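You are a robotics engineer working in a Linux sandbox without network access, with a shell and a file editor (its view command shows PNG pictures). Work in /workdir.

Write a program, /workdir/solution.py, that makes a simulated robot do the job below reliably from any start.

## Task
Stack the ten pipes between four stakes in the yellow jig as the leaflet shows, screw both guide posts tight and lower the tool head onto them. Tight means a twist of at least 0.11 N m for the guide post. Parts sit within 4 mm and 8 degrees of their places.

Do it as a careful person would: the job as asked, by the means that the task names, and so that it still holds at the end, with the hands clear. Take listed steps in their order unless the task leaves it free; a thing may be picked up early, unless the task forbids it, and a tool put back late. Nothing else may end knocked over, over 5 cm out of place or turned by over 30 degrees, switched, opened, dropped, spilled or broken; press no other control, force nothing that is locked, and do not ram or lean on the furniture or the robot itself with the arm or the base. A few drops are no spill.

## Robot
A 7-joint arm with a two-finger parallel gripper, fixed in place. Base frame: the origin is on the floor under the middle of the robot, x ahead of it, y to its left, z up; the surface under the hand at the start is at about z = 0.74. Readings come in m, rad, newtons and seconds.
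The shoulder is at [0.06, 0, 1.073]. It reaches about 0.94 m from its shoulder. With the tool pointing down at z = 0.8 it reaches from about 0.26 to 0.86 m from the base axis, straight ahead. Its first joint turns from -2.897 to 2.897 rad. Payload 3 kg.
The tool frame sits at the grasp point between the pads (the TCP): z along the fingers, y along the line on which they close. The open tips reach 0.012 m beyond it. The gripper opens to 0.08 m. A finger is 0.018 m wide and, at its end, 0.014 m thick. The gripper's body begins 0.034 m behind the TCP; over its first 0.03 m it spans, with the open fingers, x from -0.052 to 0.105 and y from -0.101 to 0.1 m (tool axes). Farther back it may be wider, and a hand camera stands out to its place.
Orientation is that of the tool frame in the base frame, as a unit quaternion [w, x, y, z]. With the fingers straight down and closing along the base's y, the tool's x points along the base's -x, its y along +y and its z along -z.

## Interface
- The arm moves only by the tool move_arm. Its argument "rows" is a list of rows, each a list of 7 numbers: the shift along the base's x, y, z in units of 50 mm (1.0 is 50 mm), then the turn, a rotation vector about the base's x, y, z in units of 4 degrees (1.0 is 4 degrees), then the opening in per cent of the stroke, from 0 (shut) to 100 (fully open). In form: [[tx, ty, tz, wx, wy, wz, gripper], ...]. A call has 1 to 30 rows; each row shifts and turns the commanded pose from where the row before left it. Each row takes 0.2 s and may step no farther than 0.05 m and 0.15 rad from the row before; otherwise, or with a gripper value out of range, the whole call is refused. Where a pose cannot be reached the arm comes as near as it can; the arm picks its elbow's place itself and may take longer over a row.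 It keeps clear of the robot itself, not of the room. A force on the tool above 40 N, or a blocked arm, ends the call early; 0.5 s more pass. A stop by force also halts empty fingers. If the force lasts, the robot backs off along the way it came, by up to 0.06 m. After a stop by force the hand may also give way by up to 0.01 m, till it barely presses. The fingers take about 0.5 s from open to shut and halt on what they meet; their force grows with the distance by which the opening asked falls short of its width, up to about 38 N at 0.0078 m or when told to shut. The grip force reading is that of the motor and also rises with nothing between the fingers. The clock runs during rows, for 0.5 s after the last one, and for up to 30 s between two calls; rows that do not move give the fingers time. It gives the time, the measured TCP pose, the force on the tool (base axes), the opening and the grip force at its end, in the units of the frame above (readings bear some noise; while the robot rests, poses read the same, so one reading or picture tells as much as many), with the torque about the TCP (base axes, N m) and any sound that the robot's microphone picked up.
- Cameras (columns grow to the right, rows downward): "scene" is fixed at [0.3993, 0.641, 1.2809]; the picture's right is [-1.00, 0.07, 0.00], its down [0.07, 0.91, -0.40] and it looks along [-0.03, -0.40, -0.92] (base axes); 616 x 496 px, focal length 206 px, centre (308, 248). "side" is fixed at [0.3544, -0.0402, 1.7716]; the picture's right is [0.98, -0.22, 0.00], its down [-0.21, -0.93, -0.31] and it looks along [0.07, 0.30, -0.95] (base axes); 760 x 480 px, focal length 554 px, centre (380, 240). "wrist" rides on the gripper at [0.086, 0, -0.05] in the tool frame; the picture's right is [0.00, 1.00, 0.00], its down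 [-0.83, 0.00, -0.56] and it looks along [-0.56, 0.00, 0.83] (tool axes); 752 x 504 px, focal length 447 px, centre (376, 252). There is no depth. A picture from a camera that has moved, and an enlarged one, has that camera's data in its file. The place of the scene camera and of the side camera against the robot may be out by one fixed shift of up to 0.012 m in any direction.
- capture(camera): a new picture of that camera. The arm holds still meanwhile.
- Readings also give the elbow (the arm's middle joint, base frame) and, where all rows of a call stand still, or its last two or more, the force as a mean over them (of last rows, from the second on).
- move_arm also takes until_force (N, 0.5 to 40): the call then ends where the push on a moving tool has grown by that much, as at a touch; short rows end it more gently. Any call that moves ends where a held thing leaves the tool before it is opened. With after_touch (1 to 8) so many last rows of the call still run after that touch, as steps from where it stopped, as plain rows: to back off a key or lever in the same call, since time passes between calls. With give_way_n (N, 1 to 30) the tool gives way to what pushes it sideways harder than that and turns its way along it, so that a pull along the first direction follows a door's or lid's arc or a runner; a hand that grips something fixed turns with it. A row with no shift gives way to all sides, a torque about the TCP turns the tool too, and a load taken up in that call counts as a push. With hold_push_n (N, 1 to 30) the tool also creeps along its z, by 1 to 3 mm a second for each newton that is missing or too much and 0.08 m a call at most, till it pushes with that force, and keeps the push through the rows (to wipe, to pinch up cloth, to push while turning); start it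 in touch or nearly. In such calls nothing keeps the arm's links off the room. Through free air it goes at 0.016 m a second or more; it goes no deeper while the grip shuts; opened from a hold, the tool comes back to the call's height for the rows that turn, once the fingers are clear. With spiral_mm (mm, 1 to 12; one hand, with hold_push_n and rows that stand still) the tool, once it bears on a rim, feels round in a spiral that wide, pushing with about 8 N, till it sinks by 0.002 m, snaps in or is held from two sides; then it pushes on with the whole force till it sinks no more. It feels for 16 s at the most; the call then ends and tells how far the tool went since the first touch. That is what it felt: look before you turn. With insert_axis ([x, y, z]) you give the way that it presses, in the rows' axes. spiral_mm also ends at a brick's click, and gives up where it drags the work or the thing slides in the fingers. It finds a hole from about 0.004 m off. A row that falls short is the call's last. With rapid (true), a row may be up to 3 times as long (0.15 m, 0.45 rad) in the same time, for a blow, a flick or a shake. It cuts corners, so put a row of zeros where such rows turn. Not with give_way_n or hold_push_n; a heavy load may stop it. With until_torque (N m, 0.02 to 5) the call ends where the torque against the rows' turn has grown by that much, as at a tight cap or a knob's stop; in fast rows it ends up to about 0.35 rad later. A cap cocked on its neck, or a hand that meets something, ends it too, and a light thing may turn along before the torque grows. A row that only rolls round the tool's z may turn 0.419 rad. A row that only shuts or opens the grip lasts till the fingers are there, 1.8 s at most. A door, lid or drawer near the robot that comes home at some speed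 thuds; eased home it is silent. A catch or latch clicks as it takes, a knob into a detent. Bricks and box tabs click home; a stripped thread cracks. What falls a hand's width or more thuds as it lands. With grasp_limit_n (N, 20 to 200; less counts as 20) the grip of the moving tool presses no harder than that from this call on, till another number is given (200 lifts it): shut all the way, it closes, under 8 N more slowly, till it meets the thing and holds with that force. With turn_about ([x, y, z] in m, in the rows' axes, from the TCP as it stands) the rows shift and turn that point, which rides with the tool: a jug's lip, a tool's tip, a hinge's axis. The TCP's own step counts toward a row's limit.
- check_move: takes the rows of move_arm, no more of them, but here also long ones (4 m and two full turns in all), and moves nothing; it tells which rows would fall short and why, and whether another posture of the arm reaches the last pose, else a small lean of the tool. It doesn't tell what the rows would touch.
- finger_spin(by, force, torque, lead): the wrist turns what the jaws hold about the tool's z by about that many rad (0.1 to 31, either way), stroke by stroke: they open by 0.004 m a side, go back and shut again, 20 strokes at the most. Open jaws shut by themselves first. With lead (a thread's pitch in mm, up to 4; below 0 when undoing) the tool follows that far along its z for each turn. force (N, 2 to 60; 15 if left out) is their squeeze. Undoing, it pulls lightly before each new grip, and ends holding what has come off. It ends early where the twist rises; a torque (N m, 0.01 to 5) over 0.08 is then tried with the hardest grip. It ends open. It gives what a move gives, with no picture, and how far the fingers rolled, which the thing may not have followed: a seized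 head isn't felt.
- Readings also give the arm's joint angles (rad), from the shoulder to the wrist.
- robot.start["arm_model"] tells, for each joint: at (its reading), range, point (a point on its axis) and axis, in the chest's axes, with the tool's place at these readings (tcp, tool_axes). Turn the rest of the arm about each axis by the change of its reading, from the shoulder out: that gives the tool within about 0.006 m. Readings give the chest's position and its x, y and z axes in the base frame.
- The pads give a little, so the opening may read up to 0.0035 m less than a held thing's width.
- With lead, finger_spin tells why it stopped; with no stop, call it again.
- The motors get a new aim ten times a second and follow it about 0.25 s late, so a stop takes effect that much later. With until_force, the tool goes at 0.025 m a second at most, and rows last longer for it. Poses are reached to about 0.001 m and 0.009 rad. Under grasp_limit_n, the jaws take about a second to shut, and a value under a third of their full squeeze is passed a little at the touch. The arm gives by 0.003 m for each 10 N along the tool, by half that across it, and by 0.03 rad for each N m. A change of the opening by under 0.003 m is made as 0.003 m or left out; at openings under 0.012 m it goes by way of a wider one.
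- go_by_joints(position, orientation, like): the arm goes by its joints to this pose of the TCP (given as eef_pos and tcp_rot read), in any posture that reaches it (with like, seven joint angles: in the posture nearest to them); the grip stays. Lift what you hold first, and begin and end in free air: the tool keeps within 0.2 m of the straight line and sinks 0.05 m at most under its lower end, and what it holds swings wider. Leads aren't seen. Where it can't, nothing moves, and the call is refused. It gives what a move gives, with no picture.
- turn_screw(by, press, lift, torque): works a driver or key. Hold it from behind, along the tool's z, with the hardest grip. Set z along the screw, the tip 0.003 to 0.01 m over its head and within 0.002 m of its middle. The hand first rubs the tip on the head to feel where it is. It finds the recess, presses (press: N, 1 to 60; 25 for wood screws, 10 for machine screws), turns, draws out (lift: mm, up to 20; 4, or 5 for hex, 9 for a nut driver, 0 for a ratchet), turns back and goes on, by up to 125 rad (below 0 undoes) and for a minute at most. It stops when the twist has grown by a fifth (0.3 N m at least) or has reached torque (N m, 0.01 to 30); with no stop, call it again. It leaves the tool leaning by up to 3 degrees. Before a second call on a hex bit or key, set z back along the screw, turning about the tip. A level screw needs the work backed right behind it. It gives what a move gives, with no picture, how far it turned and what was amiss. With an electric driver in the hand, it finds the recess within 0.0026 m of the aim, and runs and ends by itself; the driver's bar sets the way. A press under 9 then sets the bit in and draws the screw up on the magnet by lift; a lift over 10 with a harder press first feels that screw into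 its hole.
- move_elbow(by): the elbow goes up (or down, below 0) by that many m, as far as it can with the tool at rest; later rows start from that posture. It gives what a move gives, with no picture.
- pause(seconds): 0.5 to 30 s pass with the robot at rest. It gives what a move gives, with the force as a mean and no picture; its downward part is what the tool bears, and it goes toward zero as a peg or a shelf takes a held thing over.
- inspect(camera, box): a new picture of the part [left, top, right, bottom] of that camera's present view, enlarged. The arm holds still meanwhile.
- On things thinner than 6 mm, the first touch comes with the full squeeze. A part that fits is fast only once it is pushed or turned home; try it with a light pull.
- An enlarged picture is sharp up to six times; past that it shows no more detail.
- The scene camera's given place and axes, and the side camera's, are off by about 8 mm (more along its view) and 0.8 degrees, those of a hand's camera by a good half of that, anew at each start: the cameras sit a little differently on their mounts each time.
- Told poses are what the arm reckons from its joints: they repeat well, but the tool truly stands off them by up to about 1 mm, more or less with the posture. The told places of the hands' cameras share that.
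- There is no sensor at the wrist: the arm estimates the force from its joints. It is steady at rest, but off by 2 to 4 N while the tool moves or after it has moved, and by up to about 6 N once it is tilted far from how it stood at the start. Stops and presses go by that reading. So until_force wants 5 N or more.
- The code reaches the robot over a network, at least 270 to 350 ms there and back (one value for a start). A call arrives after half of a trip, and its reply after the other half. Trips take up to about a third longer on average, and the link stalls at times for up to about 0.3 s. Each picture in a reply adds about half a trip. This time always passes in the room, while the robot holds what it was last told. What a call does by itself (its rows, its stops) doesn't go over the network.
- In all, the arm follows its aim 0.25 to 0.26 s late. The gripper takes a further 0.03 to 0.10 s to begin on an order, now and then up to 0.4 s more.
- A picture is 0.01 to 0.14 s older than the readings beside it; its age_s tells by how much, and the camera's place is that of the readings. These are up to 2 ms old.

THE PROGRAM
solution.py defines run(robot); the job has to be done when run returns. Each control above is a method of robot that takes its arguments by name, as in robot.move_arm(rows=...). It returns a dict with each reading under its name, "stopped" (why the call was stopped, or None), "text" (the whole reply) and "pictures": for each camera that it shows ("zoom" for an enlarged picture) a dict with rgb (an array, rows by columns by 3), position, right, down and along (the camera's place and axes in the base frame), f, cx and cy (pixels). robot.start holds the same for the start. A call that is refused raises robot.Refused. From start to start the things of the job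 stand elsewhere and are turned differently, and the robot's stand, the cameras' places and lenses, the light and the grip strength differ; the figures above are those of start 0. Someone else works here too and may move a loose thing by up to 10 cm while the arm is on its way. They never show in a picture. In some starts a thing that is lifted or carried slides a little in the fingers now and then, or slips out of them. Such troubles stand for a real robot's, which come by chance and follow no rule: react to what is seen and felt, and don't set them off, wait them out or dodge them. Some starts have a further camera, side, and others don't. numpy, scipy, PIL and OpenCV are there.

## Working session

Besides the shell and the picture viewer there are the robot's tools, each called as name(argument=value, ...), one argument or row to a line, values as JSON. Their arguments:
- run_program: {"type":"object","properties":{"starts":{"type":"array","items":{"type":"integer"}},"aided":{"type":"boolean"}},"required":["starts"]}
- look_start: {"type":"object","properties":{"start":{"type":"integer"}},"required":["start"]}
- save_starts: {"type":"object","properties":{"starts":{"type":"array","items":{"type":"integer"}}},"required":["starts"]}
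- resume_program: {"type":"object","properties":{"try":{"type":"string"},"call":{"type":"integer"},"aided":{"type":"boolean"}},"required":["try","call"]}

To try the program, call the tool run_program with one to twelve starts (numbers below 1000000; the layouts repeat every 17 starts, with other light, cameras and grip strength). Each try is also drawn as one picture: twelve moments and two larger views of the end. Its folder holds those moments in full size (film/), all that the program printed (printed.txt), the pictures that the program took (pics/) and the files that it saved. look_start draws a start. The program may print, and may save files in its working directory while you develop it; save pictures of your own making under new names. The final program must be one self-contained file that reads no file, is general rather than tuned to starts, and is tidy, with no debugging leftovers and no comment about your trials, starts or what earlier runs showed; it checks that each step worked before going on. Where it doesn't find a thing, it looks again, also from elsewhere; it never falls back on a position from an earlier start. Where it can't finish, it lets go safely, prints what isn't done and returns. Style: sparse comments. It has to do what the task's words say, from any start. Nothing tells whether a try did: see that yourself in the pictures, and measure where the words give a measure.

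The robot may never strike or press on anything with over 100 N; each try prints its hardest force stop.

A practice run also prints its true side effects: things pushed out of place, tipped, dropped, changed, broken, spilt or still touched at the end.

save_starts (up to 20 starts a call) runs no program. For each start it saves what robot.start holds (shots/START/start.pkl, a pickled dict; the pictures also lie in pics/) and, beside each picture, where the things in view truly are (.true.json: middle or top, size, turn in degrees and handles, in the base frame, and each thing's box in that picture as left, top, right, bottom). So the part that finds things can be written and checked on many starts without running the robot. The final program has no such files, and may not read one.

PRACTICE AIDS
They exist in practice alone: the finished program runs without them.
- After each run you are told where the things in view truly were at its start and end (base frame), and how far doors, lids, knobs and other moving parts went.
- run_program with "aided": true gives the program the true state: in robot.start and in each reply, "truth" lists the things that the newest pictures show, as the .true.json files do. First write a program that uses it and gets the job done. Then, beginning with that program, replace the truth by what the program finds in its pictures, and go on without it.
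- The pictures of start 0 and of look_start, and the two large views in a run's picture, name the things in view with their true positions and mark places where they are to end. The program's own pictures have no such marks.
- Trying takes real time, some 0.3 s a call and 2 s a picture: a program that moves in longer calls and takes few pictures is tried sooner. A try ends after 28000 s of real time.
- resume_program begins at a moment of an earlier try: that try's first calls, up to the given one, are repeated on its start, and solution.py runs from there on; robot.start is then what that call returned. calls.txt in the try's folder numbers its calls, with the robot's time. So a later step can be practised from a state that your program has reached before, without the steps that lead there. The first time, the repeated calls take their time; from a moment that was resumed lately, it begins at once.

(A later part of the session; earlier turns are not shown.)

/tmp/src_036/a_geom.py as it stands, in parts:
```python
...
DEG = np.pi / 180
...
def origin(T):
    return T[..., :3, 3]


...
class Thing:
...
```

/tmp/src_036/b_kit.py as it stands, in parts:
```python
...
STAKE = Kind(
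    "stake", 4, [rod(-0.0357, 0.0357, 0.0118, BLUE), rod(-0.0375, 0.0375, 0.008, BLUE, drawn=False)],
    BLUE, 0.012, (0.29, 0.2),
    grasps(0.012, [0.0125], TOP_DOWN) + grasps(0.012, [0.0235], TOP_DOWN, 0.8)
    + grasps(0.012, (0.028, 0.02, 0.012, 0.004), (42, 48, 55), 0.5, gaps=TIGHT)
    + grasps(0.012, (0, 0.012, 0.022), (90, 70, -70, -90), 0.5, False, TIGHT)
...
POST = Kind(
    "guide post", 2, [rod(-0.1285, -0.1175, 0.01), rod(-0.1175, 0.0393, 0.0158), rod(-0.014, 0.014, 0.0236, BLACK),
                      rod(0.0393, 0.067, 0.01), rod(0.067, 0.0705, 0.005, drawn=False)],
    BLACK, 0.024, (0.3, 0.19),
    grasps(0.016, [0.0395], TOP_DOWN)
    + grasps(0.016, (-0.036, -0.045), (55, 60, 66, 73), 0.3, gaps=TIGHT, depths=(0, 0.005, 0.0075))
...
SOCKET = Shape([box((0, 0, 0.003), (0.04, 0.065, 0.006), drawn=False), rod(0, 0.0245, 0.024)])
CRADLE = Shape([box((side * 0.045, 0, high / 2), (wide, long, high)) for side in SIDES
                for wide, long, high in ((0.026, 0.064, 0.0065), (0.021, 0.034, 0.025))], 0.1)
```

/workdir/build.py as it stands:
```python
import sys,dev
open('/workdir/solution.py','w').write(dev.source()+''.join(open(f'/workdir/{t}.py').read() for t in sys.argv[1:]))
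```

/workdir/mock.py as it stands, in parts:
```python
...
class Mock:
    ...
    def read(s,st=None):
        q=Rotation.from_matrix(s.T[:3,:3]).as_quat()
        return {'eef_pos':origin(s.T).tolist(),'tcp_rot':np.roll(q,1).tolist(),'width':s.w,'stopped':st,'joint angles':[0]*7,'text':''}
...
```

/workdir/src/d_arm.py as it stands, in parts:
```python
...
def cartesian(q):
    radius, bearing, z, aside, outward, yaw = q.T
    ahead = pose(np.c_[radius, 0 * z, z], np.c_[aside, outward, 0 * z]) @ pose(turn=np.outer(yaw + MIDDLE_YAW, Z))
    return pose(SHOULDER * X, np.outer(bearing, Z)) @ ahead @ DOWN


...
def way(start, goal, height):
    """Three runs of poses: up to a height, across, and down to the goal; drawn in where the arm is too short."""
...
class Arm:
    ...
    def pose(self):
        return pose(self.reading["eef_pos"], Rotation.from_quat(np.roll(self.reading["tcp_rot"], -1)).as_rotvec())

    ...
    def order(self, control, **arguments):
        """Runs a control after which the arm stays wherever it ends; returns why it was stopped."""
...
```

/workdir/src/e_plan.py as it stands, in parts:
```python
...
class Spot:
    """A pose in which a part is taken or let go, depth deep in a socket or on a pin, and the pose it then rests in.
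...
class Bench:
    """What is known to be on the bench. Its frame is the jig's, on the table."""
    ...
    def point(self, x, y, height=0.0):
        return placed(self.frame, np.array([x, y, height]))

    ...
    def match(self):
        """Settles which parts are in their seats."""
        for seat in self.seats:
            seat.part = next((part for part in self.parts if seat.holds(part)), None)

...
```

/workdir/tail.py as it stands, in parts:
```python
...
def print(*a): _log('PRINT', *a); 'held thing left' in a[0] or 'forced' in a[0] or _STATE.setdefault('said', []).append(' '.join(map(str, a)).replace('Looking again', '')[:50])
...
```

```bash
cd /workdir && cat > holders.py <<'EOF'
# for resumed tries: the racks at their usual places
def _holders(self):
    self.laid_out = []
    for u in (-.2624, .2624):
        for k in range(-2, 3): self.fixtures.append(Thing(CRADLE, self.frame @ pose((u, k * .064, 0))))
    for v in (-.0825, -.0275, .0275, .0825):
        self.fixtures.append(Thing(SOCKET, self.frame @ pose((-.4, v, 0)))); self.homes.append(Spot(STAKE, pose(self.point(-.4, v, .0425)), depth=.018))
    for v in (-.045, .045):
        self.fixtures.append(Thing(SOCKET, self.frame @ pose((.4, v, 0)))); self.homes.append(Spot(POST, pose(self.point(.4, v, .1425)), depth=.0105))
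Bench.note_holders = _holders
EOF
python build.py tail holders
```

```text
(no output)
```

resume_program(
  try="038_start10016",
  call=286,
  aided=true,
)

```text
start 10016: the program ran to its end; ended at 905 s after 35 calls; force stops 0; side effects: none; picture: runs/039_start10016/film.png
truly, at the start (base frame, m): short pipe middle [0.274, 0.485, 0.771], turned 45.0 degrees; short pipe middle [0.645, 0.114, 0.771], turned 45.0 degrees; short pipe middle [0.318, 0.532, 0.771], turned 45.0 degrees; short pipe middle [0.687, 0.163, 0.771], turned 45.0 degrees; short pipe middle [0.36, 0.581, 0.771], turned 45.0 degrees; short pipe middle [0.732, 0.208, 0.771], turned 45.0 degrees; short pipe middle [0.407, 0.624, 0.771], turned 45.0 degrees; short pipe middle [0.775, 0.255, 0.771], turned 45.0 degrees; short pipe middle [0.45, 0.671, 0.771], turned 45.0 degrees; short pipe middle [0.827, 0.294, 0.771], turned 45.0 degrees; blue stake middle [0.207, 0.617, 0.783], turned -45.0 degrees; blue stake middle [0.246, 0.656, 0.783], turned -45.0 degrees; blue stake middle [0.285, 0.695, 0.783], turned -45.0 degrees; blue stake middle [0.324, 0.734, 0.783], turned -45.0 degrees; red tool head middle [0.447, 0.276, 0.783], turned -40.0 degrees; guide post middle [0.799, 0.078, 0.854], turned -45.0 degrees
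truly, at the end (base frame, m): short pipe middle [0.588, 0.35, 0.79], turned -45.0 degrees; short pipe middle [0.561, 0.378, 0.79], turned -45.0 degrees; short pipe middle [0.506, 0.432, 0.791], turned -45.0 degrees; short pipe middle [0.534, 0.406, 0.79], turned -45.0 degrees; short pipe middle [0.547, 0.391, 0.818], turned -45.0 degrees; short pipe middle [0.575, 0.365, 0.818], turned -45.0 degrees; short pipe middle [0.561, 0.377, 0.845], turned -45.0 degrees; short pipe middle [0.52, 0.419, 0.818], turned -45.0 degrees; short pipe middle [0.547, 0.391, 0.873], turned -45.0 degrees; short pipe middle [0.534, 0.405, 0.845], turned -45.0 degrees; blue stake middle [0.639, 0.365, 0.789], turned -57.0 degrees; blue stake middle [0.337, 0.679, 0.746], turned -15.0 degrees; blue stake middle [0.522, 0.483, 0.789], turned -45.0 degrees; blue stake middle [0.575, 0.302, 0.789], turned -75.0 degrees; red tool head middle [0.447, 0.276, 0.783], turned -40.0 degrees; guide post middle [0.799, 0.078, 0.854], turned -45.0 degrees
["Stopping: the yellow jig wasn't found.", 'Not done: place pipe (10), place stake (4), place '] [0.9 0.6 0.3]
```

```bash
cd /workdir && awk '$2>270 && $2<330' runs/038_start10016/calls.txt | tr '\n' ';'
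```

```text
98 271.6 s move_arm;99 272.0 s capture;100 273.4 s move_arm;101 277.3 s move_arm;102 278.7 s move_arm;103 280.4 s move_arm;104 284.5 s move_arm;105 288.5 s move_arm;106 288.8 s capture;107 290.3 s move_arm;108 294.9 s move_arm;109 296.2 s move_arm;110 298.5 s move_arm;111 300.1 s move_arm;112 300.5 s capture;113 317.4 s check_move;114 317.9 s check_move;115 322.6 s move_arm;116 323.0 s capture;117 324.3 s move_arm;118 328.2 s move_arm;
```

resume_program(
  try="038_start10016",
  call=112,
  aided=true,
)

```text
start 10016: the program ran to its end; ended at 1518 s after 406 calls; force stops 0; side effects: none; picture: runs/040_start10016/film.png
truly, at the start (base frame, m): short pipe middle [0.274, 0.485, 0.771], turned 45.0 degrees; short pipe middle [0.645, 0.114, 0.771], turned 45.0 degrees; short pipe middle [0.318, 0.532, 0.771], turned 45.0 degrees; short pipe middle [0.687, 0.163, 0.771], turned 45.0 degrees; short pipe middle [0.36, 0.581, 0.771], turned 45.0 degrees; short pipe middle [0.732, 0.208, 0.771], turned 45.0 degrees; short pipe middle [0.407, 0.624, 0.771], turned 45.0 degrees; short pipe middle [0.775, 0.255, 0.771], turned 45.0 degrees; short pipe middle [0.45, 0.671, 0.771], turned 45.0 degrees; short pipe middle [0.827, 0.294, 0.771], turned 45.0 degrees; blue stake middle [0.207, 0.617, 0.783], turned -45.0 degrees; blue stake middle [0.246, 0.656, 0.783], turned -45.0 degrees; blue stake middle [0.285, 0.695, 0.783], turned -45.0 degrees; blue stake middle [0.324, 0.734, 0.783], turned -45.0 degrees; red tool head middle [0.447, 0.276, 0.783], turned -40.0 degrees; guide post middle [0.799, 0.078, 0.854], turned -45.0 degrees
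truly, at the end (base frame, m): short pipe middle [0.561, 0.378, 0.79], turned -45.0 degrees; short pipe middle [0.534, 0.406, 0.79], turned -45.0 degrees; short pipe middle [0.575, 0.365, 0.818], turned -45.0 degrees; short pipe middle [0.548, 0.392, 0.818], turned -45.0 degrees; short pipe middle [0.588, 0.35, 0.79], turned -45.0 degrees; short pipe middle [0.52, 0.419, 0.818], turned -45.0 degrees; short pipe middle [0.506, 0.433, 0.79], turned 135.0 degrees; short pipe middle [0.562, 0.378, 0.845], turned -45.0 degrees; short pipe middle [0.534, 0.406, 0.845], turned -45.0 degrees; short pipe middle [0.547, 0.391, 0.873], turned -45.0 degrees; blue stake middle [0.639, 0.365, 0.789], turned -57.0 degrees; blue stake middle [0.457, 0.419, 0.789], turned 49.0 degrees; blue stake middle [0.522, 0.483, 0.789], turned -45.0 degrees; blue stake middle [0.575, 0.302, 0.789], turned -75.0 degrees; red tool head middle [0.548, 0.392, 0.939], turned -45.0 degrees; guide post middle [0.46, 0.48, 0.862], turned 0.0 degrees
['NUDGE', 'Done: the stack is built, the posts are tight, the', '10 pipe 1.9 4 stake 0.9 1 head 1.2 1 post 0.5'] [2.5 1.1 1.2]
```

```bash
cd /workdir && python build.py tail
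```

```text
(no output)
```

run_program(
  starts=[501,502,503,504,505,506,507,508,509,510,511,512],
)

```text
start 501: the program ran to its end; ended at 885 s after 340 calls; force stops 0; side effects: none; picture: runs/041_start501/film.png
truly, at the start (base frame, m): short pipe middle [0.168, 0.52, 0.771], turned 45.0 degrees; short pipe middle [0.539, 0.15, 0.771], turned 45.0 degrees; short pipe middle [0.212, 0.568, 0.771], turned 45.0 degrees; short pipe middle [0.58, 0.199, 0.771], turned 45.0 degrees; short pipe middle [0.254, 0.616, 0.771], turned 45.0 degrees; short pipe middle [0.626, 0.243, 0.771], turned 45.0 degrees; short pipe middle [0.301, 0.659, 0.771], turned 45.0 degrees; short pipe middle [0.669, 0.291, 0.771], turned 45.0 degrees; short pipe middle [0.344, 0.707, 0.771], turned 45.0 degrees; short pipe middle [0.721, 0.329, 0.771], turned 45.0 degrees; blue stake middle [0.101, 0.652, 0.783], turned -45.0 degrees; blue stake middle [0.14, 0.691, 0.783], turned -45.0 degrees; blue stake middle [0.179, 0.73, 0.783], turned -45.0 degrees; blue stake middle [0.218, 0.769, 0.783], turned -45.0 degrees; red tool head middle [0.326, 0.331, 0.783], turned -50.0 degrees; guide post middle [0.693, 0.113, 0.854], turned -45.0 degrees
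truly, at the end (base frame, m): short pipe middle [0.483, 0.387, 0.79], turned -45.0 degrees; short pipe middle [0.456, 0.414, 0.791], turned -45.0 degrees; short pipe middle [0.428, 0.441, 0.791], turned -45.0 degrees; short pipe middle [0.401, 0.469, 0.79], turned -45.0 degrees; short pipe middle [0.471, 0.401, 0.818], turned -45.0 degrees; short pipe middle [0.442, 0.428, 0.818], turned -45.0 degrees; short pipe middle [0.415, 0.455, 0.818], turned -45.0 degrees; short pipe middle [0.456, 0.414, 0.845], turned -45.0 degrees; short pipe middle [0.428, 0.441, 0.845], turned -45.0 degrees; short pipe middle [0.442, 0.428, 0.872], turned -45.0 degrees; blue stake middle [0.532, 0.401, 0.789], turned -45.0 degrees; blue stake middle [0.415, 0.519, 0.789], turned -30.0 degrees; blue stake middle [0.469, 0.337, 0.789], turned -45.0 degrees; blue stake middle [0.352, 0.455, 0.789], turned -30.0 degrees; red tool head middle [0.442, 0.428, 0.939], turned -45.0 degrees; guide post middle [0.354, 0.515, 0.862], turned 1.0 degrees
['Done: the stack is built, the posts are tight, the'] [1.6 0.8 0.5]

start 502: the program ran to its end; ended at 862 s after 342 calls; force stops 0; side effects: none; picture: runs/041_start502/film.png
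truly, at the start (base frame, m): short pipe middle [0.274, 0.485, 0.771], turned 45.0 degrees; short pipe middle [0.645, 0.114, 0.771], turned 45.0 degrees; short pipe middle [0.318, 0.532, 0.771], turned 45.0 degrees; short pipe middle [0.686, 0.163, 0.771], turned 45.0 degrees; short pipe middle [0.36, 0.581, 0.771], turned 45.0 degrees; short pipe middle [0.732, 0.208, 0.771], turned 45.0 degrees; short pipe middle [0.407, 0.624, 0.771], turned 45.0 degrees; short pipe middle [0.775, 0.256, 0.771], turned 45.0 degrees; short pipe middle [0.45, 0.671, 0.771], turned 45.0 degrees; short pipe middle [0.827, 0.294, 0.771], turned 45.0 degrees; blue stake middle [0.207, 0.617, 0.783], turned -45.0 degrees; blue stake middle [0.246, 0.656, 0.783], turned -45.0 degrees; blue stake middle [0.285, 0.695, 0.783], turned -45.0 degrees; blue stake middle [0.324, 0.734, 0.783], turned -45.0 degrees; red tool head middle [0.468, 0.297, 0.783], turned 148.0 degrees; guide post middle [0.799, 0.078, 0.854], turned -45.0 degrees
truly, at the end (base frame, m): short pipe middle [0.589, 0.351, 0.79], turned -45.0 degrees; short pipe middle [0.562, 0.379, 0.79], turned -45.0 degrees; short pipe middle [0.535, 0.407, 0.791], turned -45.0 degrees; short pipe middle [0.507, 0.433, 0.79], turned -45.0 degrees; short pipe middle [0.575, 0.365, 0.818], turned -45.0 degrees; short pipe middle [0.548, 0.392, 0.818], turned -45.0 degrees; short pipe middle [0.521, 0.42, 0.818], turned -45.0 degrees; short pipe middle [0.562, 0.378, 0.845], turned -45.0 degrees; short pipe middle [0.535, 0.406, 0.845], turned -45.0 degrees; short pipe middle [0.548, 0.392, 0.873], turned -45.0 degrees; blue stake middle [0.639, 0.366, 0.789], turned -60.0 degrees; blue stake middle [0.521, 0.483, 0.789], turned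 -45.0 degrees; blue stake middle [0.575, 0.302, 0.789], turned -76.0 degrees; blue stake middle [0.458, 0.419, 0.789], turned -90.0 degrees; red tool head middle [0.548, 0.392, 0.94], turned 135.0 degrees; guide post middle [0.46, 0.48, 0.862], turned 0.0 degrees
['Done: the stack is built, the posts are tight, the'] [1.4 0.6 0.7]

start 503: the program ran to its end; ended at 907 s after 342 calls; force stops 0; side effects: none; picture: runs/041_start503/film.png
truly, at the start (base frame, m): short pipe middle [0.133, 0.556, 0.771], turned 45.0 degrees; short pipe middle [0.504, 0.185, 0.771], turned 45.0 degrees; short pipe middle [0.176, 0.603, 0.771], turned 45.0 degrees; short pipe middle [0.545, 0.234, 0.771], turned 45.0 degrees; short pipe middle [0.218, 0.652, 0.771], turned 45.0 degrees; short pipe middle [0.591, 0.279, 0.771], turned 45.0 degrees; short pipe middle [0.266, 0.694, 0.771], turned 45.0 degrees; short pipe middle [0.634, 0.326, 0.771], turned 45.0 degrees; short pipe middle [0.309, 0.742, 0.771], turned 45.0 degrees; short pipe middle [0.686, 0.365, 0.771], turned 45.0 degrees; blue stake middle [0.066, 0.688, 0.783], turned -45.0 degrees; blue stake middle [0.104, 0.727, 0.783], turned -45.0 degrees; blue stake middle [0.143, 0.765, 0.783], turned -45.0 degrees; blue stake middle [0.182, 0.804, 0.783], turned -45.0 degrees; red tool head middle [0.31, 0.332, 0.783], turned -43.0 degrees; guide post middle [0.658, 0.148, 0.854], turned -45.0 degrees
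truly, at the end (base frame, m): short pipe middle [0.42, 0.449, 0.79], turned -45.0 degrees; short pipe middle [0.448, 0.422, 0.79], turned -45.0 degrees; short pipe middle [0.365, 0.504, 0.79], turned -45.0 degrees; short pipe middle [0.393, 0.477, 0.791], turned -45.0 degrees; short pipe middle [0.406, 0.463, 0.818], turned -45.0 degrees; short pipe middle [0.434, 0.436, 0.818], turned -45.0 degrees; short pipe middle [0.42, 0.449, 0.845], turned -45.0 degrees; short pipe middle [0.379, 0.49, 0.818], turned -45.0 degrees; short pipe middle [0.407, 0.463, 0.872], turned -45.0 degrees; short pipe middle [0.392, 0.476, 0.845], turned -45.0 degrees; blue stake middle [0.497, 0.436, 0.789], turned -45.0 degrees; blue stake middle [0.38, 0.554, 0.789], turned -30.0 degrees; blue stake middle [0.434, 0.373, 0.789], turned -45.0 degrees; blue stake middle [0.316, 0.49, 0.789], turned -30.0 degrees; red tool head middle [0.407, 0.463, 0.94], turned -45.0 degrees; guide post middle [0.319, 0.551, 0.862], turned 1.0 degrees
['Done: the stack is built, the posts are tight, the'] [1.6 0.8 0.4]

start 504: the program ran to its end; ended at 888 s after 342 calls; force stops 0; side effects: none; picture: runs/041_start504/film.png
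truly, at the start (base frame, m): short pipe middle [0.204, 0.556, 0.771], turned 45.0 degrees; short pipe middle [0.574, 0.185, 0.771], turned 45.0 degrees; short pipe middle [0.247, 0.603, 0.771], turned 45.0 degrees; short pipe middle [0.616, 0.234, 0.771], turned 45.0 degrees; short pipe middle [0.289, 0.652, 0.771], turned 45.0 degrees; short pipe middle [0.662, 0.279, 0.771], turned 45.0 degrees; short pipe middle [0.337, 0.694, 0.771], turned 45.0 degrees; short pipe middle [0.705, 0.326, 0.771], turned 45.0 degrees; short pipe middle [0.38, 0.742, 0.771], turned 45.0 degrees; short pipe middle [0.757, 0.365, 0.771], turned 45.0 degrees; blue stake middle [0.136, 0.688, 0.783], turned -45.0 degrees; blue stake middle [0.175, 0.727, 0.783], turned -45.0 degrees; blue stake middle [0.214, 0.765, 0.783], turned -45.0 degrees; blue stake middle [0.253, 0.804, 0.783], turned -45.0 degrees; red tool head middle [0.381, 0.361, 0.783], turned -44.0 degrees; guide post middle [0.728, 0.148, 0.854], turned -45.0 degrees
truly, at the end (base frame, m): short pipe middle [0.518, 0.421, 0.79], turned -45.0 degrees; short pipe middle [0.491, 0.449, 0.79], turned -45.0 degrees; short pipe middle [0.464, 0.477, 0.79], turned -45.0 degrees; short pipe middle [0.435, 0.503, 0.79], turned -45.0 degrees; short pipe middle [0.504, 0.435, 0.818], turned -45.0 degrees; short pipe middle [0.478, 0.463, 0.818], turned -45.0 degrees; short pipe middle [0.45, 0.491, 0.818], turned -45.0 degrees; short pipe middle [0.491, 0.449, 0.845], turned -45.0 degrees; short pipe middle [0.463, 0.477, 0.845], turned -45.0 degrees; short pipe middle [0.477, 0.463, 0.872], turned -45.0 degrees; blue stake middle [0.568, 0.436, 0.789], turned -45.0 degrees; blue stake middle [0.451, 0.554, 0.789], turned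 -30.0 degrees; blue stake middle [0.504, 0.372, 0.789], turned -89.0 degrees; blue stake middle [0.387, 0.49, 0.789], turned -15.0 degrees; red tool head middle [0.478, 0.463, 0.94], turned -45.0 degrees; guide post middle [0.39, 0.551, 0.862], turned 0.0 degrees
['Done: the stack is built, the posts are tight, the'] [1.5 0.6 0.4]

start 505: the program ran to its end; ended at 920 s after 365 calls; force stops 0; side effects: none; picture: runs/041_start505/film.png
truly, at the start (base frame, m): short pipe middle [0.31, 0.52, 0.771], turned 45.0 degrees; short pipe middle [0.68, 0.15, 0.771], turned 45.0 degrees; short pipe middle [0.353, 0.568, 0.771], turned 45.0 degrees; short pipe middle [0.722, 0.199, 0.771], turned 45.0 degrees; short pipe middle [0.395, 0.616, 0.771], turned 45.0 degrees; short pipe middle [0.768, 0.243, 0.771], turned 45.0 degrees; short pipe middle [0.443, 0.659, 0.771], turned 45.0 degrees; short pipe middle [0.811, 0.291, 0.771], turned 45.0 degrees; short pipe middle [0.486, 0.707, 0.771], turned 45.0 degrees; short pipe middle [0.863, 0.329, 0.771], turned 45.0 degrees; blue stake middle [0.242, 0.652, 0.783], turned -45.0 degrees; blue stake middle [0.281, 0.691, 0.783], turned -45.0 degrees; blue stake middle [0.32, 0.73, 0.783], turned -45.0 degrees; blue stake middle [0.359, 0.769, 0.783], turned -45.0 degrees; red tool head middle [0.515, 0.333, 0.783], turned 176.0 degrees; guide post middle [0.834, 0.113, 0.854], turned -45.0 degrees
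truly, at the end (base frame, m): short pipe middle [0.624, 0.386, 0.79], turned -45.0 degrees; short pipe middle [0.597, 0.414, 0.79], turned -45.0 degrees; short pipe middle [0.57, 0.442, 0.79], turned -45.0 degrees; short pipe middle [0.542, 0.469, 0.79], turned -45.0 degrees; short pipe middle [0.611, 0.4, 0.818], turned -45.0 degrees; short pipe middle [0.584, 0.428, 0.818], turned -45.0 degrees; short pipe middle [0.556, 0.455, 0.818], turned -45.0 degrees; short pipe middle [0.598, 0.414, 0.845], turned -45.0 degrees; short pipe middle [0.57, 0.442, 0.845], turned -45.0 degrees; short pipe middle [0.584, 0.428, 0.872], turned 135.0 degrees; blue stake middle [0.674, 0.401, 0.789], turned -60.0 degrees; blue stake middle [0.557, 0.518, 0.789], turned -45.0 degrees; blue stake middle [0.61, 0.337, 0.789], turned -75.0 degrees; blue stake middle [0.493, 0.455, 0.789], turned -1.0 degrees; red tool head middle [0.583, 0.428, 0.94], turned 135.0 degrees; guide post middle [0.496, 0.515, 0.862], turned 0.0 degrees
['Done: the stack is built, the posts are tight, the'] [1.2 0.7 0.7]

start 506: the program ran to its end; ended at 881 s after 340 calls; force stops 0; side effects: none; picture: runs/041_start506/film.png
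truly, at the start (base frame, m): short pipe middle [0.204, 0.556, 0.771], turned 45.0 degrees; short pipe middle [0.574, 0.185, 0.771], turned 45.0 degrees; short pipe middle [0.247, 0.603, 0.771], turned 45.0 degrees; short pipe middle [0.616, 0.234, 0.771], turned 45.0 degrees; short pipe middle [0.289, 0.652, 0.771], turned 45.0 degrees; short pipe middle [0.662, 0.279, 0.771], turned 45.0 degrees; short pipe middle [0.337, 0.694, 0.771], turned 45.0 degrees; short pipe middle [0.705, 0.326, 0.771], turned 45.0 degrees; short pipe middle [0.38, 0.742, 0.771], turned 45.0 degrees; short pipe middle [0.757, 0.365, 0.771], turned 45.0 degrees; blue stake middle [0.136, 0.688, 0.783], turned -45.0 degrees; blue stake middle [0.175, 0.727, 0.783], turned -45.0 degrees; blue stake middle [0.214, 0.765, 0.783], turned -45.0 degrees; blue stake middle [0.253, 0.804, 0.783], turned -45.0 degrees; red tool head middle [0.384, 0.321, 0.783], turned -47.0 degrees; guide post middle [0.728, 0.148, 0.854], turned -45.0 degrees
truly, at the end (base frame, m): short pipe middle [0.491, 0.449, 0.791], turned -45.0 degrees; short pipe middle [0.518, 0.422, 0.79], turned -45.0 degrees; short pipe middle [0.436, 0.504, 0.79], turned -45.0 degrees; short pipe middle [0.463, 0.476, 0.79], turned -45.0 degrees; short pipe middle [0.477, 0.463, 0.818], turned -45.0 degrees; short pipe middle [0.505, 0.436, 0.818], turned -45.0 degrees; short pipe middle [0.49, 0.448, 0.845], turned -45.0 degrees; short pipe middle [0.449, 0.49, 0.818], turned -45.0 degrees; short pipe middle [0.477, 0.463, 0.872], turned -45.0 degrees; short pipe middle [0.463, 0.477, 0.845], turned -45.0 degrees; blue stake middle [0.568, 0.436, 0.789], turned -45.0 degrees; blue stake middle [0.451, 0.554, 0.789], turned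 -30.0 degrees; blue stake middle [0.504, 0.372, 0.789], turned -59.0 degrees; blue stake middle [0.387, 0.49, 0.789], turned -30.0 degrees; red tool head middle [0.477, 0.463, 0.94], turned -45.0 degrees; guide post middle [0.39, 0.551, 0.862], turned 0.0 degrees
['Done: the stack is built, the posts are tight, the'] [1.3 0.5 0.6]

start 507: the program ran to its end; ended at 900 s after 342 calls; force stops 0; side effects: none; picture: runs/041_start507/film.png
truly, at the start (base frame, m): short pipe middle [0.274, 0.485, 0.771], turned 45.0 degrees; short pipe middle [0.645, 0.114, 0.771], turned 45.0 degrees; short pipe middle [0.318, 0.532, 0.771], turned 45.0 degrees; short pipe middle [0.687, 0.163, 0.771], turned 45.0 degrees; short pipe middle [0.36, 0.581, 0.771], turned 45.0 degrees; short pipe middle [0.732, 0.208, 0.771], turned 45.0 degrees; short pipe middle [0.407, 0.624, 0.771], turned 45.0 degrees; short pipe middle [0.775, 0.255, 0.771], turned 45.0 degrees; short pipe middle [0.45, 0.671, 0.771], turned 45.0 degrees; short pipe middle [0.827, 0.294, 0.771], turned 45.0 degrees; blue stake middle [0.207, 0.617, 0.783], turned -45.0 degrees; blue stake middle [0.246, 0.656, 0.783], turned -45.0 degrees; blue stake middle [0.285, 0.695, 0.783], turned -45.0 degrees; blue stake middle [0.324, 0.734, 0.783], turned -45.0 degrees; red tool head middle [0.46, 0.273, 0.783], turned -51.0 degrees; guide post middle [0.799, 0.078, 0.854], turned -45.0 degrees
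truly, at the end (base frame, m): short pipe middle [0.562, 0.379, 0.79], turned -45.0 degrees; short pipe middle [0.59, 0.352, 0.79], turned -45.0 degrees; short pipe middle [0.507, 0.433, 0.791], turned -45.0 degrees; short pipe middle [0.535, 0.406, 0.79], turned -45.0 degrees; short pipe middle [0.548, 0.392, 0.818], turned -45.0 degrees; short pipe middle [0.576, 0.365, 0.818], turned -45.0 degrees; short pipe middle [0.562, 0.378, 0.845], turned -45.0 degrees; short pipe middle [0.521, 0.419, 0.818], turned -45.0 degrees; short pipe middle [0.548, 0.392, 0.873], turned -45.0 degrees; short pipe middle [0.534, 0.406, 0.845], turned -45.0 degrees; blue stake middle [0.639, 0.365, 0.789], turned -60.0 degrees; blue stake middle [0.521, 0.483, 0.789], turned -45.0 degrees; blue stake middle [0.575, 0.302, 0.789], turned -69.0 degrees; blue stake middle [0.458, 0.419, 0.789], turned -30.0 degrees; red tool head middle [0.548, 0.393, 0.94], turned -45.0 degrees; guide post middle [0.46, 0.48, 0.862], turned 0.0 degrees
['Done: the stack is built, the posts are tight, the'] [1.4 0.6 0.4]

start 508: the program ran to its end; ended at 912 s after 345 calls; force stops 0; side effects: none; picture: runs/041_start508/film.png
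truly, at the start (base frame, m): short pipe middle [0.168, 0.52, 0.771], turned 45.0 degrees; short pipe middle [0.539, 0.15, 0.771], turned 45.0 degrees; short pipe middle [0.212, 0.568, 0.771], turned 45.0 degrees; short pipe middle [0.58, 0.199, 0.771], turned 45.0 degrees; short pipe middle [0.254, 0.616, 0.771], turned 45.0 degrees; short pipe middle [0.626, 0.243, 0.771], turned 45.0 degrees; short pipe middle [0.301, 0.659, 0.771], turned 45.0 degrees; short pipe middle [0.669, 0.291, 0.771], turned 45.0 degrees; short pipe middle [0.344, 0.707, 0.771], turned 45.0 degrees; short pipe middle [0.721, 0.33, 0.771], turned 45.0 degrees; blue stake middle [0.101, 0.652, 0.783], turned -45.0 degrees; blue stake middle [0.14, 0.691, 0.783], turned -45.0 degrees; blue stake middle [0.179, 0.73, 0.783], turned -45.0 degrees; blue stake middle [0.217, 0.769, 0.783], turned -45.0 degrees; red tool head middle [0.354, 0.284, 0.783], turned -48.0 degrees; guide post middle [0.693, 0.113, 0.854], turned -45.0 degrees
truly, at the end (base frame, m): short pipe middle [0.483, 0.387, 0.79], turned -45.0 degrees; short pipe middle [0.455, 0.413, 0.79], turned -45.0 degrees; short pipe middle [0.429, 0.442, 0.79], turned -45.0 degrees; short pipe middle [0.4, 0.469, 0.79], turned -45.0 degrees; short pipe middle [0.47, 0.401, 0.818], turned -45.0 degrees; short pipe middle [0.443, 0.428, 0.818], turned -45.0 degrees; short pipe middle [0.415, 0.455, 0.818], turned -45.0 degrees; short pipe middle [0.456, 0.414, 0.845], turned -45.0 degrees; short pipe middle [0.429, 0.442, 0.845], turned -45.0 degrees; short pipe middle [0.443, 0.428, 0.872], turned -45.0 degrees; blue stake middle [0.532, 0.401, 0.789], turned -43.0 degrees; blue stake middle [0.415, 0.519, 0.789], turned -30.0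 degrees; blue stake middle [0.469, 0.338, 0.789], turned -45.0 degrees; blue stake middle [0.351, 0.455, 0.789], turned -45.0 degrees; red tool head middle [0.442, 0.428, 0.94], turned -45.0 degrees; guide post middle [0.354, 0.515, 0.862], turned 0.0 degrees
['Done: the stack is built, the posts are tight, the'] [1.5 0.7 0.7]

start 509: the program ran to its end; ended at 880 s after 341 calls; force stops 0; side effects: none; picture: runs/041_start509/film.png
truly, at the start (base frame, m): short pipe middle [0.204, 0.485, 0.771], turned 45.0 degrees; short pipe middle [0.574, 0.114, 0.771], turned 45.0 degrees; short pipe middle [0.247, 0.532, 0.771], turned 45.0 degrees; short pipe middle [0.616, 0.163, 0.771], turned 45.0 degrees; short pipe middle [0.289, 0.581, 0.771], turned 45.0 degrees; short pipe middle [0.662, 0.208, 0.771], turned 45.0 degrees; short pipe middle [0.337, 0.624, 0.771], turned 45.0 degrees; short pipe middle [0.705, 0.255, 0.771], turned 45.0 degrees; short pipe middle [0.379, 0.671, 0.771], turned 45.0 degrees; short pipe middle [0.757, 0.294, 0.771], turned 45.0 degrees; blue stake middle [0.136, 0.617, 0.783], turned -45.0 degrees; blue stake middle [0.175, 0.656, 0.783], turned -45.0 degrees; blue stake middle [0.214, 0.695, 0.783], turned -45.0 degrees; blue stake middle [0.253, 0.734, 0.783], turned -45.0 degrees; red tool head middle [0.404, 0.312, 0.783], turned 144.0 degrees; guide post middle [0.728, 0.078, 0.854], turned -45.0 degrees
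truly, at the end (base frame, m): short pipe middle [0.518, 0.351, 0.79], turned -45.0 degrees; short pipe middle [0.491, 0.379, 0.79], turned -45.0 degrees; short pipe middle [0.463, 0.406, 0.79], turned -45.0 degrees; short pipe middle [0.436, 0.434, 0.79], turned -45.0 degrees; short pipe middle [0.505, 0.365, 0.818], turned -45.0 degrees; short pipe middle [0.478, 0.393, 0.818], turned -45.0 degrees; short pipe middle [0.45, 0.42, 0.818], turned -45.0 degrees; short pipe middle [0.491, 0.379, 0.845], turned -45.0 degrees; short pipe middle [0.464, 0.406, 0.845], turned -45.0 degrees; short pipe middle [0.477, 0.392, 0.873], turned -45.0 degrees; blue stake middle [0.568, 0.366, 0.789], turned -60.0 degrees; blue stake middle [0.45, 0.483, 0.789], turned -45.0 degrees; blue stake middle [0.505, 0.302, 0.789], turned -60.0 degrees; blue stake middle [0.387, 0.419, 0.789], turned -76.0 degrees; red tool head middle [0.477, 0.393, 0.94], turned 135.0 degrees; guide post middle [0.39, 0.48, 0.862], turned 15.0 degrees
['Done: the stack is built, the posts are tight, the'] [1.6 0.8 1.7]

start 510: the program ran to its end; ended at 1062 s after 400 calls; force stops 0; side effects: none; picture: runs/041_start510/film.png
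truly, at the start (base frame, m): short pipe middle [0.204, 0.414, 0.771], turned 45.0 degrees; short pipe middle [0.574, 0.044, 0.771], turned 45.0 degrees; short pipe middle [0.247, 0.462, 0.771], turned 45.0 degrees; short pipe middle [0.616, 0.093, 0.771], turned 45.0 degrees; short pipe middle [0.289, 0.51, 0.771], turned 45.0 degrees; short pipe middle [0.662, 0.137, 0.771], turned 45.0 degrees; short pipe middle [0.337, 0.553, 0.771], turned 45.0 degrees; short pipe middle [0.705, 0.185, 0.771], turned 45.0 degrees; short pipe middle [0.379, 0.601, 0.771], turned 45.0 degrees; short pipe middle [0.757, 0.223, 0.771], turned 45.0 degrees; blue stake middle [0.136, 0.546, 0.783], turned -45.0 degrees; blue stake middle [0.175, 0.585, 0.783], turned -45.0 degrees; blue stake middle [0.214, 0.624, 0.783], turned -45.0 degrees; blue stake middle [0.253, 0.663, 0.783], turned -45.0 degrees; red tool head middle [0.371, 0.219, 0.783], turned -44.0 degrees; guide post middle [0.728, 0.007, 0.854], turned -45.0 degrees
truly, at the end (base frame, m): short pipe middle [0.491, 0.308, 0.79], turned -45.0 degrees; short pipe middle [0.518, 0.281, 0.79], turned -45.0 degrees; short pipe middle [0.436, 0.362, 0.79], turned -45.0 degrees; short pipe middle [0.463, 0.335, 0.79], turned -45.0 degrees; short pipe middle [0.477, 0.322, 0.818], turned -45.0 degrees; short pipe middle [0.505, 0.294, 0.818], turned -45.0 degrees; short pipe middle [0.491, 0.307, 0.845], turned -45.0 degrees; short pipe middle [0.449, 0.349, 0.818], turned -45.0 degrees; short pipe middle [0.477, 0.321, 0.872], turned -45.0 degrees; short pipe middle [0.463, 0.335, 0.845], turned -45.0 degrees; blue stake middle [0.568, 0.295, 0.789], turned -60.0 degrees; blue stake middle [0.451, 0.412, 0.789],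 turned -45.0 degrees; blue stake middle [0.504, 0.231, 0.789], turned 73.0 degrees; blue stake middle [0.387, 0.348, 0.789], turned -75.0 degrees; red tool head middle [0.478, 0.321, 0.94], turned -45.0 degrees; guide post middle [0.39, 0.409, 0.862], turned -4.0 degrees
['LOST stake at [-313.   48.  186.]', ": a stake isn't where it should be.", 'Done: the stack is built, the posts are tight, the'] [2.2 1.6 1.9]

start 511: the program ran to its end; ended at 924 s after 361 calls; force stops 0; side effects: none; picture: runs/041_start511/film.png
truly, at the start (base frame, m): short pipe middle [0.274, 0.485, 0.771], turned 45.0 degrees; short pipe middle [0.645, 0.114, 0.771], turned 45.0 degrees; short pipe middle [0.318, 0.532, 0.771], turned 45.0 degrees; short pipe middle [0.686, 0.163, 0.771], turned 45.0 degrees; short pipe middle [0.36, 0.581, 0.771], turned 45.0 degrees; short pipe middle [0.732, 0.208, 0.771], turned 45.0 degrees; short pipe middle [0.407, 0.624, 0.771], turned 45.0 degrees; short pipe middle [0.775, 0.256, 0.771], turned 45.0 degrees; short pipe middle [0.45, 0.671, 0.771], turned 45.0 degrees; short pipe middle [0.827, 0.294, 0.771], turned 45.0 degrees; blue stake middle [0.207, 0.617, 0.783], turned -45.0 degrees; blue stake middle [0.246, 0.656, 0.783], turned -45.0 degrees; blue stake middle [0.285, 0.695, 0.783], turned -45.0 degrees; blue stake middle [0.324, 0.734, 0.783], turned -45.0 degrees; red tool head middle [0.455, 0.294, 0.783], turned -49.0 degrees; guide post middle [0.799, 0.078, 0.854], turned -45.0 degrees
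truly, at the end (base frame, m): short pipe middle [0.563, 0.38, 0.79], turned -45.0 degrees; short pipe middle [0.589, 0.352, 0.791], turned -45.0 degrees; short pipe middle [0.507, 0.434, 0.79], turned -45.0 degrees; short pipe middle [0.534, 0.406, 0.791], turned -45.0 degrees; short pipe middle [0.548, 0.392, 0.818], turned -45.0 degrees; short pipe middle [0.576, 0.365, 0.818], turned -45.0 degrees; short pipe middle [0.562, 0.379, 0.845], turned -45.0 degrees; short pipe middle [0.521, 0.42, 0.818], turned -45.0 degrees; short pipe middle [0.548, 0.392, 0.872], turned -45.0 degrees; short pipe middle [0.534, 0.406, 0.845], turned -45.0 degrees; blue stake middle [0.639, 0.366, 0.789], turned -60.0 degrees; blue stake middle [0.521, 0.483, 0.789], turned -45.0 degrees; blue stake middle [0.575, 0.302, 0.789], turned -75.0 degrees; blue stake middle [0.458, 0.42, 0.789], turned -46.0 degrees; red tool head middle [0.548, 0.392, 0.94], turned -45.0 degrees; guide post middle [0.46, 0.48, 0.862], turned 0.0 degrees
[': the guide post slid in the fingers.', 'Done: the stack is built, the posts are tight, the'] [0.9 0.7 0.8]

start 512: the program ran to its end; ended at 971 s after 372 calls; force stops 0; side effects: none; picture: runs/041_start512/film.png
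truly, at the start (base frame, m): short pipe middle [0.133, 0.485, 0.771], turned 45.0 degrees; short pipe middle [0.504, 0.114, 0.771], turned 45.0 degrees; short pipe middle [0.176, 0.532, 0.771], turned 45.0 degrees; short pipe middle [0.545, 0.163, 0.771], turned 45.0 degrees; short pipe middle [0.218, 0.581, 0.771], turned 45.0 degrees; short pipe middle [0.591, 0.208, 0.771], turned 45.0 degrees; short pipe middle [0.266, 0.624, 0.771], turned 45.0 degrees; short pipe middle [0.634, 0.256, 0.771], turned 45.0 degrees; short pipe middle [0.309, 0.671, 0.771], turned 45.0 degrees; short pipe middle [0.686, 0.294, 0.771], turned 45.0 degrees; blue stake middle [0.066, 0.617, 0.783], turned -45.0 degrees; blue stake middle [0.104, 0.656, 0.783], turned -45.0 degrees; blue stake middle [0.143, 0.695, 0.783], turned -45.0 degrees; blue stake middle [0.182, 0.734, 0.783], turned -45.0 degrees; red tool head middle [0.276, 0.296, 0.783], turned -50.0 degrees; guide post middle [0.658, 0.078, 0.854], turned -45.0 degrees
truly, at the end (base frame, m): short pipe middle [0.421, 0.379, 0.79], turned -45.0 degrees; short pipe middle [0.448, 0.351, 0.79], turned -45.0 degrees; short pipe middle [0.365, 0.433, 0.79], turned -45.0 degrees; short pipe middle [0.393, 0.407, 0.79], turned -45.0 degrees; short pipe middle [0.407, 0.393, 0.818], turned -45.0 degrees; short pipe middle [0.433, 0.364, 0.818], turned -45.0 degrees; short pipe middle [0.42, 0.378, 0.845], turned -45.0 degrees; short pipe middle [0.378, 0.419, 0.818], turned -45.0 degrees; short pipe middle [0.406, 0.391, 0.873], turned -45.0 degrees; short pipe middle [0.393, 0.405, 0.845], turned -45.0 degrees; blue stake middle [0.497, 0.366, 0.789], turned -45.0 degrees; blue stake middle [0.38, 0.483, 0.789], turned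 -30.0 degrees; blue stake middle [0.434, 0.302, 0.789], turned -45.0 degrees; blue stake middle [0.316, 0.419, 0.789], turned -60.0 degrees; red tool head middle [0.406, 0.392, 0.94], turned -45.0 degrees; guide post middle [0.319, 0.48, 0.862], turned 15.0 degrees
[': the arm fell short.', 'Done: the stack is built, the posts are tight, the'] [2.9 2.2 1.1]
```

```bash
cd /workdir; grep -n "PLAN\|grip \|go_by\|short by\|PRINT\|TIGHTEN\|elbow" runs/041_start512/log.txt | cut -c1-250 | awk '/fell short/{f=NR} {a[NR]=$0} END{for(i=(f>14?f-14:1);i<=f+6;i++)print a[i]}'; echo; grep -n -B12 -A4 "isn't where" runs/041_start510/log.txt | cut -c1-220; echo; grep -n "PLAN" runs/041_start505/log.txt | cut -c1-150 | tail -8
```

```text
109: 386.6    grip 0.0331 34.5 [1.45, 0.62, -0.14, 2.08, 0.02, 0.35, -1.03]
116: 405.2 PLAN pipe 1 0 t 0.1 [261.  62.  35.] tilt 7 yaw 111 span 0.527 -> [-51.  -4.  87.] tilt 0 yaw -9 span 0.438 g [-4.5  0.  -4. ]
120: 419.9    grip 0.0331 33.8 [0.7, 0.7, -0.27, 1.94, 0.52, 0.45, -2.32]
127: 438.6 PLAN pipe 1 0 t 0.1 [-258.   64.   35.] tilt 7 yaw 63 span 0.553 -> [ 19.  -4. 110.] tilt 0 yaw -1 span 0.430 g [-4.5  0.  -4. ]
131: 453.7    grip 0.0331 33.9 [1.52, 0.75, -0.27, 1.86, 0.25, 0.46, -1.24]
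138: 472.3 PLAN pipe 1 0 t 0.0 [270. 126.  35.] tilt 7 yaw 110 span 0.589 -> [-31.  -4. 115.] tilt 0 yaw -7 span 0.433 g [-4.5  0.  -4. ]
142: 487.3    grip 0.0331 33.7 [0.8, 0.88, -0.42, 1.66, 0.63, 0.62, -2.32]
149: 506.1 PLAN pipe 1 0 t 0.0 [-262.  129.   34.] tilt 1 yaw 66 span 0.633 -> [  0.  -4. 137.] tilt 0 yaw -3 span 0.431 g [-4.5  0.  -4. ]
153: 521.1    grip 0.0331 34.3 [1.55, 0.98, -0.43, 1.44, 0.48, 0.83, -1.39]
160: 539.3 PLAN guide post 1 0 t 0.0 [399. -46. 182.] tilt 0 yaw 38 span 0.516 -> [-124.    0.  194.] tilt 0 yaw 43 span 0.461 g [ 0.   0.  39.5]
164: 552.4    grip 0.0156 33.9 [2.39, -0.56, -2.2, 1.98, -0.58, 0.89, -0.28]
167: 564.6    move_arm {} z 0.9645 F [-0.6, 2.3, -3.8] Tz 0.13 w 0.0156  ['out of reach, approached as far as the arm can: row 2 (row 2: joint 1 at its end (1 is at the shoulder); short by 0.013 m and 0.0 rad)']
168: 565.8    move_arm {} z 0.9617 F [-1.7, 1.9, -4.6] Tz 0.01 w 0.0156  ['out of reach, approached as far as the arm can: row 1 (row 1: joint 1 at its end (1 is at the shoulder); short by 0.01 m and 0.0 rad)']
169: 569.9    go_by_joints {'position': [0.3205, 0.4784, 1.1117], 'orientation': [-0.005, 0.793, -0.609, 0.001], 'like': [1.0721675116342668, 0.0, 0.0, 2.1, 0.0, 1.1, -0.759619352146951]} z 1.1117 F [-1.7, 1.5, -3.6] Tz 0.08 w 0.0156  
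170: 569.9 PRINT Looking again: the arm fell short.
188: 613.8 PLAN guide post 1 0 t 0.0 [399. -45. 181.] tilt 0 yaw 38 span 0.518 -> [-124.    0.  194.] tilt 0 yaw 43 span 0.461 g [ 0.   0.  39.5]
192: 628.0    grip 0.0156 34.6 [0.62, 0.4, -0.52, 2.0, 0.27, 0.81, -0.83]
198: 648.0 TIGHTEN
207: 764.0 PLAN guide post 1 0 t 0.0 [399.  44. 181.] tilt 0 yaw 48 span 0.590 -> [124.   0. 194.] tilt 0 yaw 40 span 0.447 g [ 0.   0.  39.5]
211: 778.1    grip 0.0156 33.9 [0.11, 0.55, 0.11, 1.68, -0.07, 0.91, -0.79]
217: 793.8 TIGHTEN

39- 182.3    align pipe 3 pic 20 0.60 moved [ 0.1 -0.   0.1] turn 0.2 
40- 182.3    align pipe 3 pic 20 0.52 moved [ 0.2  0.  -0.3] turn 0.2 
41- 182.3    align pipe 3 pic 20 0.54 moved [ 0.   0.  -0.5] turn 0.2 
42- 182.3    align pipe 3 pic 20 0.51 moved [0.1 0.1 0. ] turn 0.2 
43- 182.3    align pipe 2 pic 20 0.44 moved [0.3 0.1 0.6] turn 0.2 
44- 182.3    align stake 3 pic 20 0.57 moved [ 0.1 -0.1  0.3] turn 0.0 
45- 182.3    align stake 2 pic 20 0.42 moved [-0.3  0.1 -1.2] turn 0.3 
46- 182.3 search stake 1 of 1 views 3 pic 20 t 0.8 [0.44] [-310.   24.    9.] [1.0, 0.05, -0.05]
47- 182.3 STACK [] err [] [-387.  -12.  409.] tilt 2 yaw -84 span 0.588
48- 182.3 PLAN stake 1 0 t 2.8 none
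49- 182.3 PLAN stake 1 54 t 19.7 [-310.   28.   20.] tilt 3 yaw -21 span 0.521 -> [-504. -155.   17.] tilt 0 yaw 40 span 0.494 g [-10.5  -4.    0. ]
50- 214.6    align stake 1 pic 21 0.00 moved [-1.3  0.2  0. ] turn 0.0 
51: 214.6 PRINT Looking again: a stake isn't where it should be.
52- 219.1    move_arm {'until_force': 15} z 0.8894 F [0.2, 0.0, -1.4] Tz -0.11 w 0.0798  
53- 235.5    align pipe 3 pic 24 0.57 moved [-0.1 -0.2 -0. ] turn 0.1 
54- 235.5    align pipe 3 pic 24 0.55 moved [-0.2  0.  -0.3] turn 0.1 
55- 235.5    align pipe 3 pic 24 0.56 moved [-0.1 -0.  -0.4] turn 0.1 

117: 406.9 PLAN pipe 1 0 t 0.1 [265.  -0.  35.] tilt 7 yaw 116 span 0.649 -> [-12.  -4.  87.] tilt 0 yaw 5 span 0.585 g [-4.5  0.  -4. ]
128: 439.1 PLAN pipe 1 0 t 0.1 [-259.   63.   36.] tilt 7 yaw 76 span 0.657 -> [-51.  -4.  87.] tilt 0 yaw 1 span 0.583 g [-4.5  0.  -4. ]
139: 471.7 PLAN pipe 1 0 t 0.0 [261.  63.  35.] tilt 15 yaw 114 span 0.683 -> [ 19.  -4. 110.] tilt 0 yaw 7 span 0.587 g [-4.5  0.  -4. ]
150: 504.1 PLAN pipe 1 0 t 0.0 [-262.  125.   36.] tilt 22 yaw 76 span 0.679 -> [-31.  -4. 115.] tilt 0 yaw 3 span 0.582 g [-4.5  0.  -4. ]
161: 537.6 PLAN pipe 1 0 t 0.2 [263. 125.  35.] tilt 30 yaw -67 span 0.710 -> [ -0.  -4. 137.] tilt 0 yaw 6 span 0.585 g [-4.5  0.  -4. ]
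172: 571.7 PLAN guide post 1 0 t 0.0 [400. -45. 181.] tilt 6 yaw 37 span 0.679 -> [-124.   -0.  194.] tilt 6 yaw 40 span 0.575 g [ 0.   0.  39.5]
191: 718.5 PLAN guide post 1 0 t 0.0 [400.  45. 181.] tilt 25 yaw 3 span 0.689 -> [124.  -0. 194.] tilt 25 yaw 46 span 0.558 g [ 0.   0.  39.5]
210: 864.0 PLAN tool head 1 0 t 0.0 [ -10. -155.   69.] tilt 0 yaw 7 span 0.437 -> [ -0.  -0. 228.] tilt 0 yaw 6 span 0.597 g [0. 0. 6.]
```

```bash
cd /workdir && python - <<'EOF'
import glob,re,os
n=0
for d in sorted(glob.glob('runs/0[2-4]*')):
    s=int(d.split('start')[-1])
    if s>=1000 or not os.path.exists(d+'/log.txt'): continue
    L=open(d+'/log.txt').read().split('\n'); n+=1
    q=[(l.split()[0],eval(l[l.index('['):])) for l in L if re.match(r'\s*\S+\s+grip ',l) and '[' in l]
    bad=[(t,j[:3],j[4]) for t,j in q if abs(j[2])>0.9 or abs(j[4])>1.3]
    g=[l.split()[0] for l in L if 'go_by' in l]
    if bad or g: print(d[5:],len(q),bad[:3],'unwinds',g,'SHORT' if any('fell short' in l for l in L) else '')
print(n)
EOF
grep -l "move_elbow" runs/*/log.txt | head; grep -h "move_elbow" runs/*/log.txt | cut -c1-200 | head
```

```text
021_start336 1 [] unwinds ['57.1'] 
021_start339 1 [] unwinds ['54.2'] 
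021_start340 1 [] unwinds ['58.5'] 
023_start323 18 [] unwinds ['941.5'] 
023_start333 14 [] unwinds ['191.6', '939.7', '964.6', '980.6', '1193.5', '1256.1', '1269.6'] 
023_start336 17 [] unwinds ['57.0'] 
023_start339 17 [('813.4', [0.97, 0.35, -0.04], 1.66)] unwinds ['55.0'] 
023_start340 17 [] unwinds ['58.7', '876.9'] 
029_start402 19 [('944.9', [2.66, -1.02, -2.04], -2.85), ('1006.1', [0.68, 0.46, 0.26], -2.86)] unwinds ['54.9', '977.2'] 
029_start407 17 [('860.4', [2.77, -0.57, -2.3], -1.7)] unwinds ['887.8'] 
029_start408 18 [] unwinds ['593.4', '962.5'] 
029_start410 17 [('554.1', [1.03, 0.59, -0.98], 0.62)] unwinds ['867.4'] 
029_start411 14 [] unwinds ['1109.7'] 
029_start413 17 [] unwinds ['54.5'] 
041_start503 17 [] unwinds ['895.4'] 
041_start509 17 [('831.9', [0.9, 0.35, 0.03], 1.66)] unwinds [] 
041_start510 19 [('339.9', [1.54, 0.63, 0.28], -1.86), ('732.2', [0.75, 0.76, -0.91], 0.69)] unwinds ['59.7', '314.9'] 
041_start512 18 [('552.4', [2.39, -0.56, -2.2], -0.58)] unwinds ['569.9', '948.9'] SHORT
51
runs/036_start10016/log.txt
 330.4    move_elbow {'by': 0.3} z 0.9409 F [-0.3, -2.6, -0.8] Tz 0.11 w 0.0109  ['out of reach, approached as far as the arm can: row 1']
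 342.0    move_elbow {'by': 0.3} z 0.9610 F [0.2, -2.4, 0.5] Tz 0.18 w 0.0109  ['out of reach, approached as far as the arm can: row 1']
```

```bash
cd /workdir && awk '$2>530 && $2<556' runs/041_start512/calls.txt | tr '\n' ';'; grep FRAME runs/041_start512/log.txt; cat > exp3.py <<'EOF'

def run(robot):
    arm = Arm(robot); arm.opening = robot.start['width']
    def show(tag): print(tag, np.round(arm.reading['joint angles'], 2).tolist(), np.round(origin(arm.pose), 4).tolist(), np.round(arm.reading['elbow'], 3).tolist(), arm.reading['time'], (arm.reading['stopped'] or '')[:60])
    show('start')
    arm.order('move_elbow', by=0.3); show('elbow up'); print(arm.reading['text'][:900])
    arm.order('move_elbow', by=0.3); show('again')
    goal = cartesian(np.array([[np.hypot(.658 - .06, .078), np.arctan2(.078, .598), .74 + .182 + .08, 0, 0, (38 - 45) * DEG]]))[0]
    for k, leg in enumerate(way(arm.aim, goal, 1.01)):
        for some in np.array_split(leg, 1 + len(leg) // 6):
            arm.run(some); show(f'leg {k}')
EOF
cat src/a_geom.py src/b_kit.py src/c_vision.py src/d_arm.py exp3.py > solution.py
```

```text
252 530.3 s move_arm;253 532.9 s move_arm;254 534.1 s move_arm;255 536.2 s move_arm;256 537.7 s move_arm;257 539.3 s move_arm;258 539.6 s capture;259 540.2 s check_move;260 540.6 s check_move;261 545.6 s move_arm;262 546.0 s capture;263 547.2 s move_arm;264 551.2 s move_arm;265 552.4 s move_arm;266 553.8 s move_arm; 970.8 FRAME [0.4066, 0.3909, 0.7401]
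```

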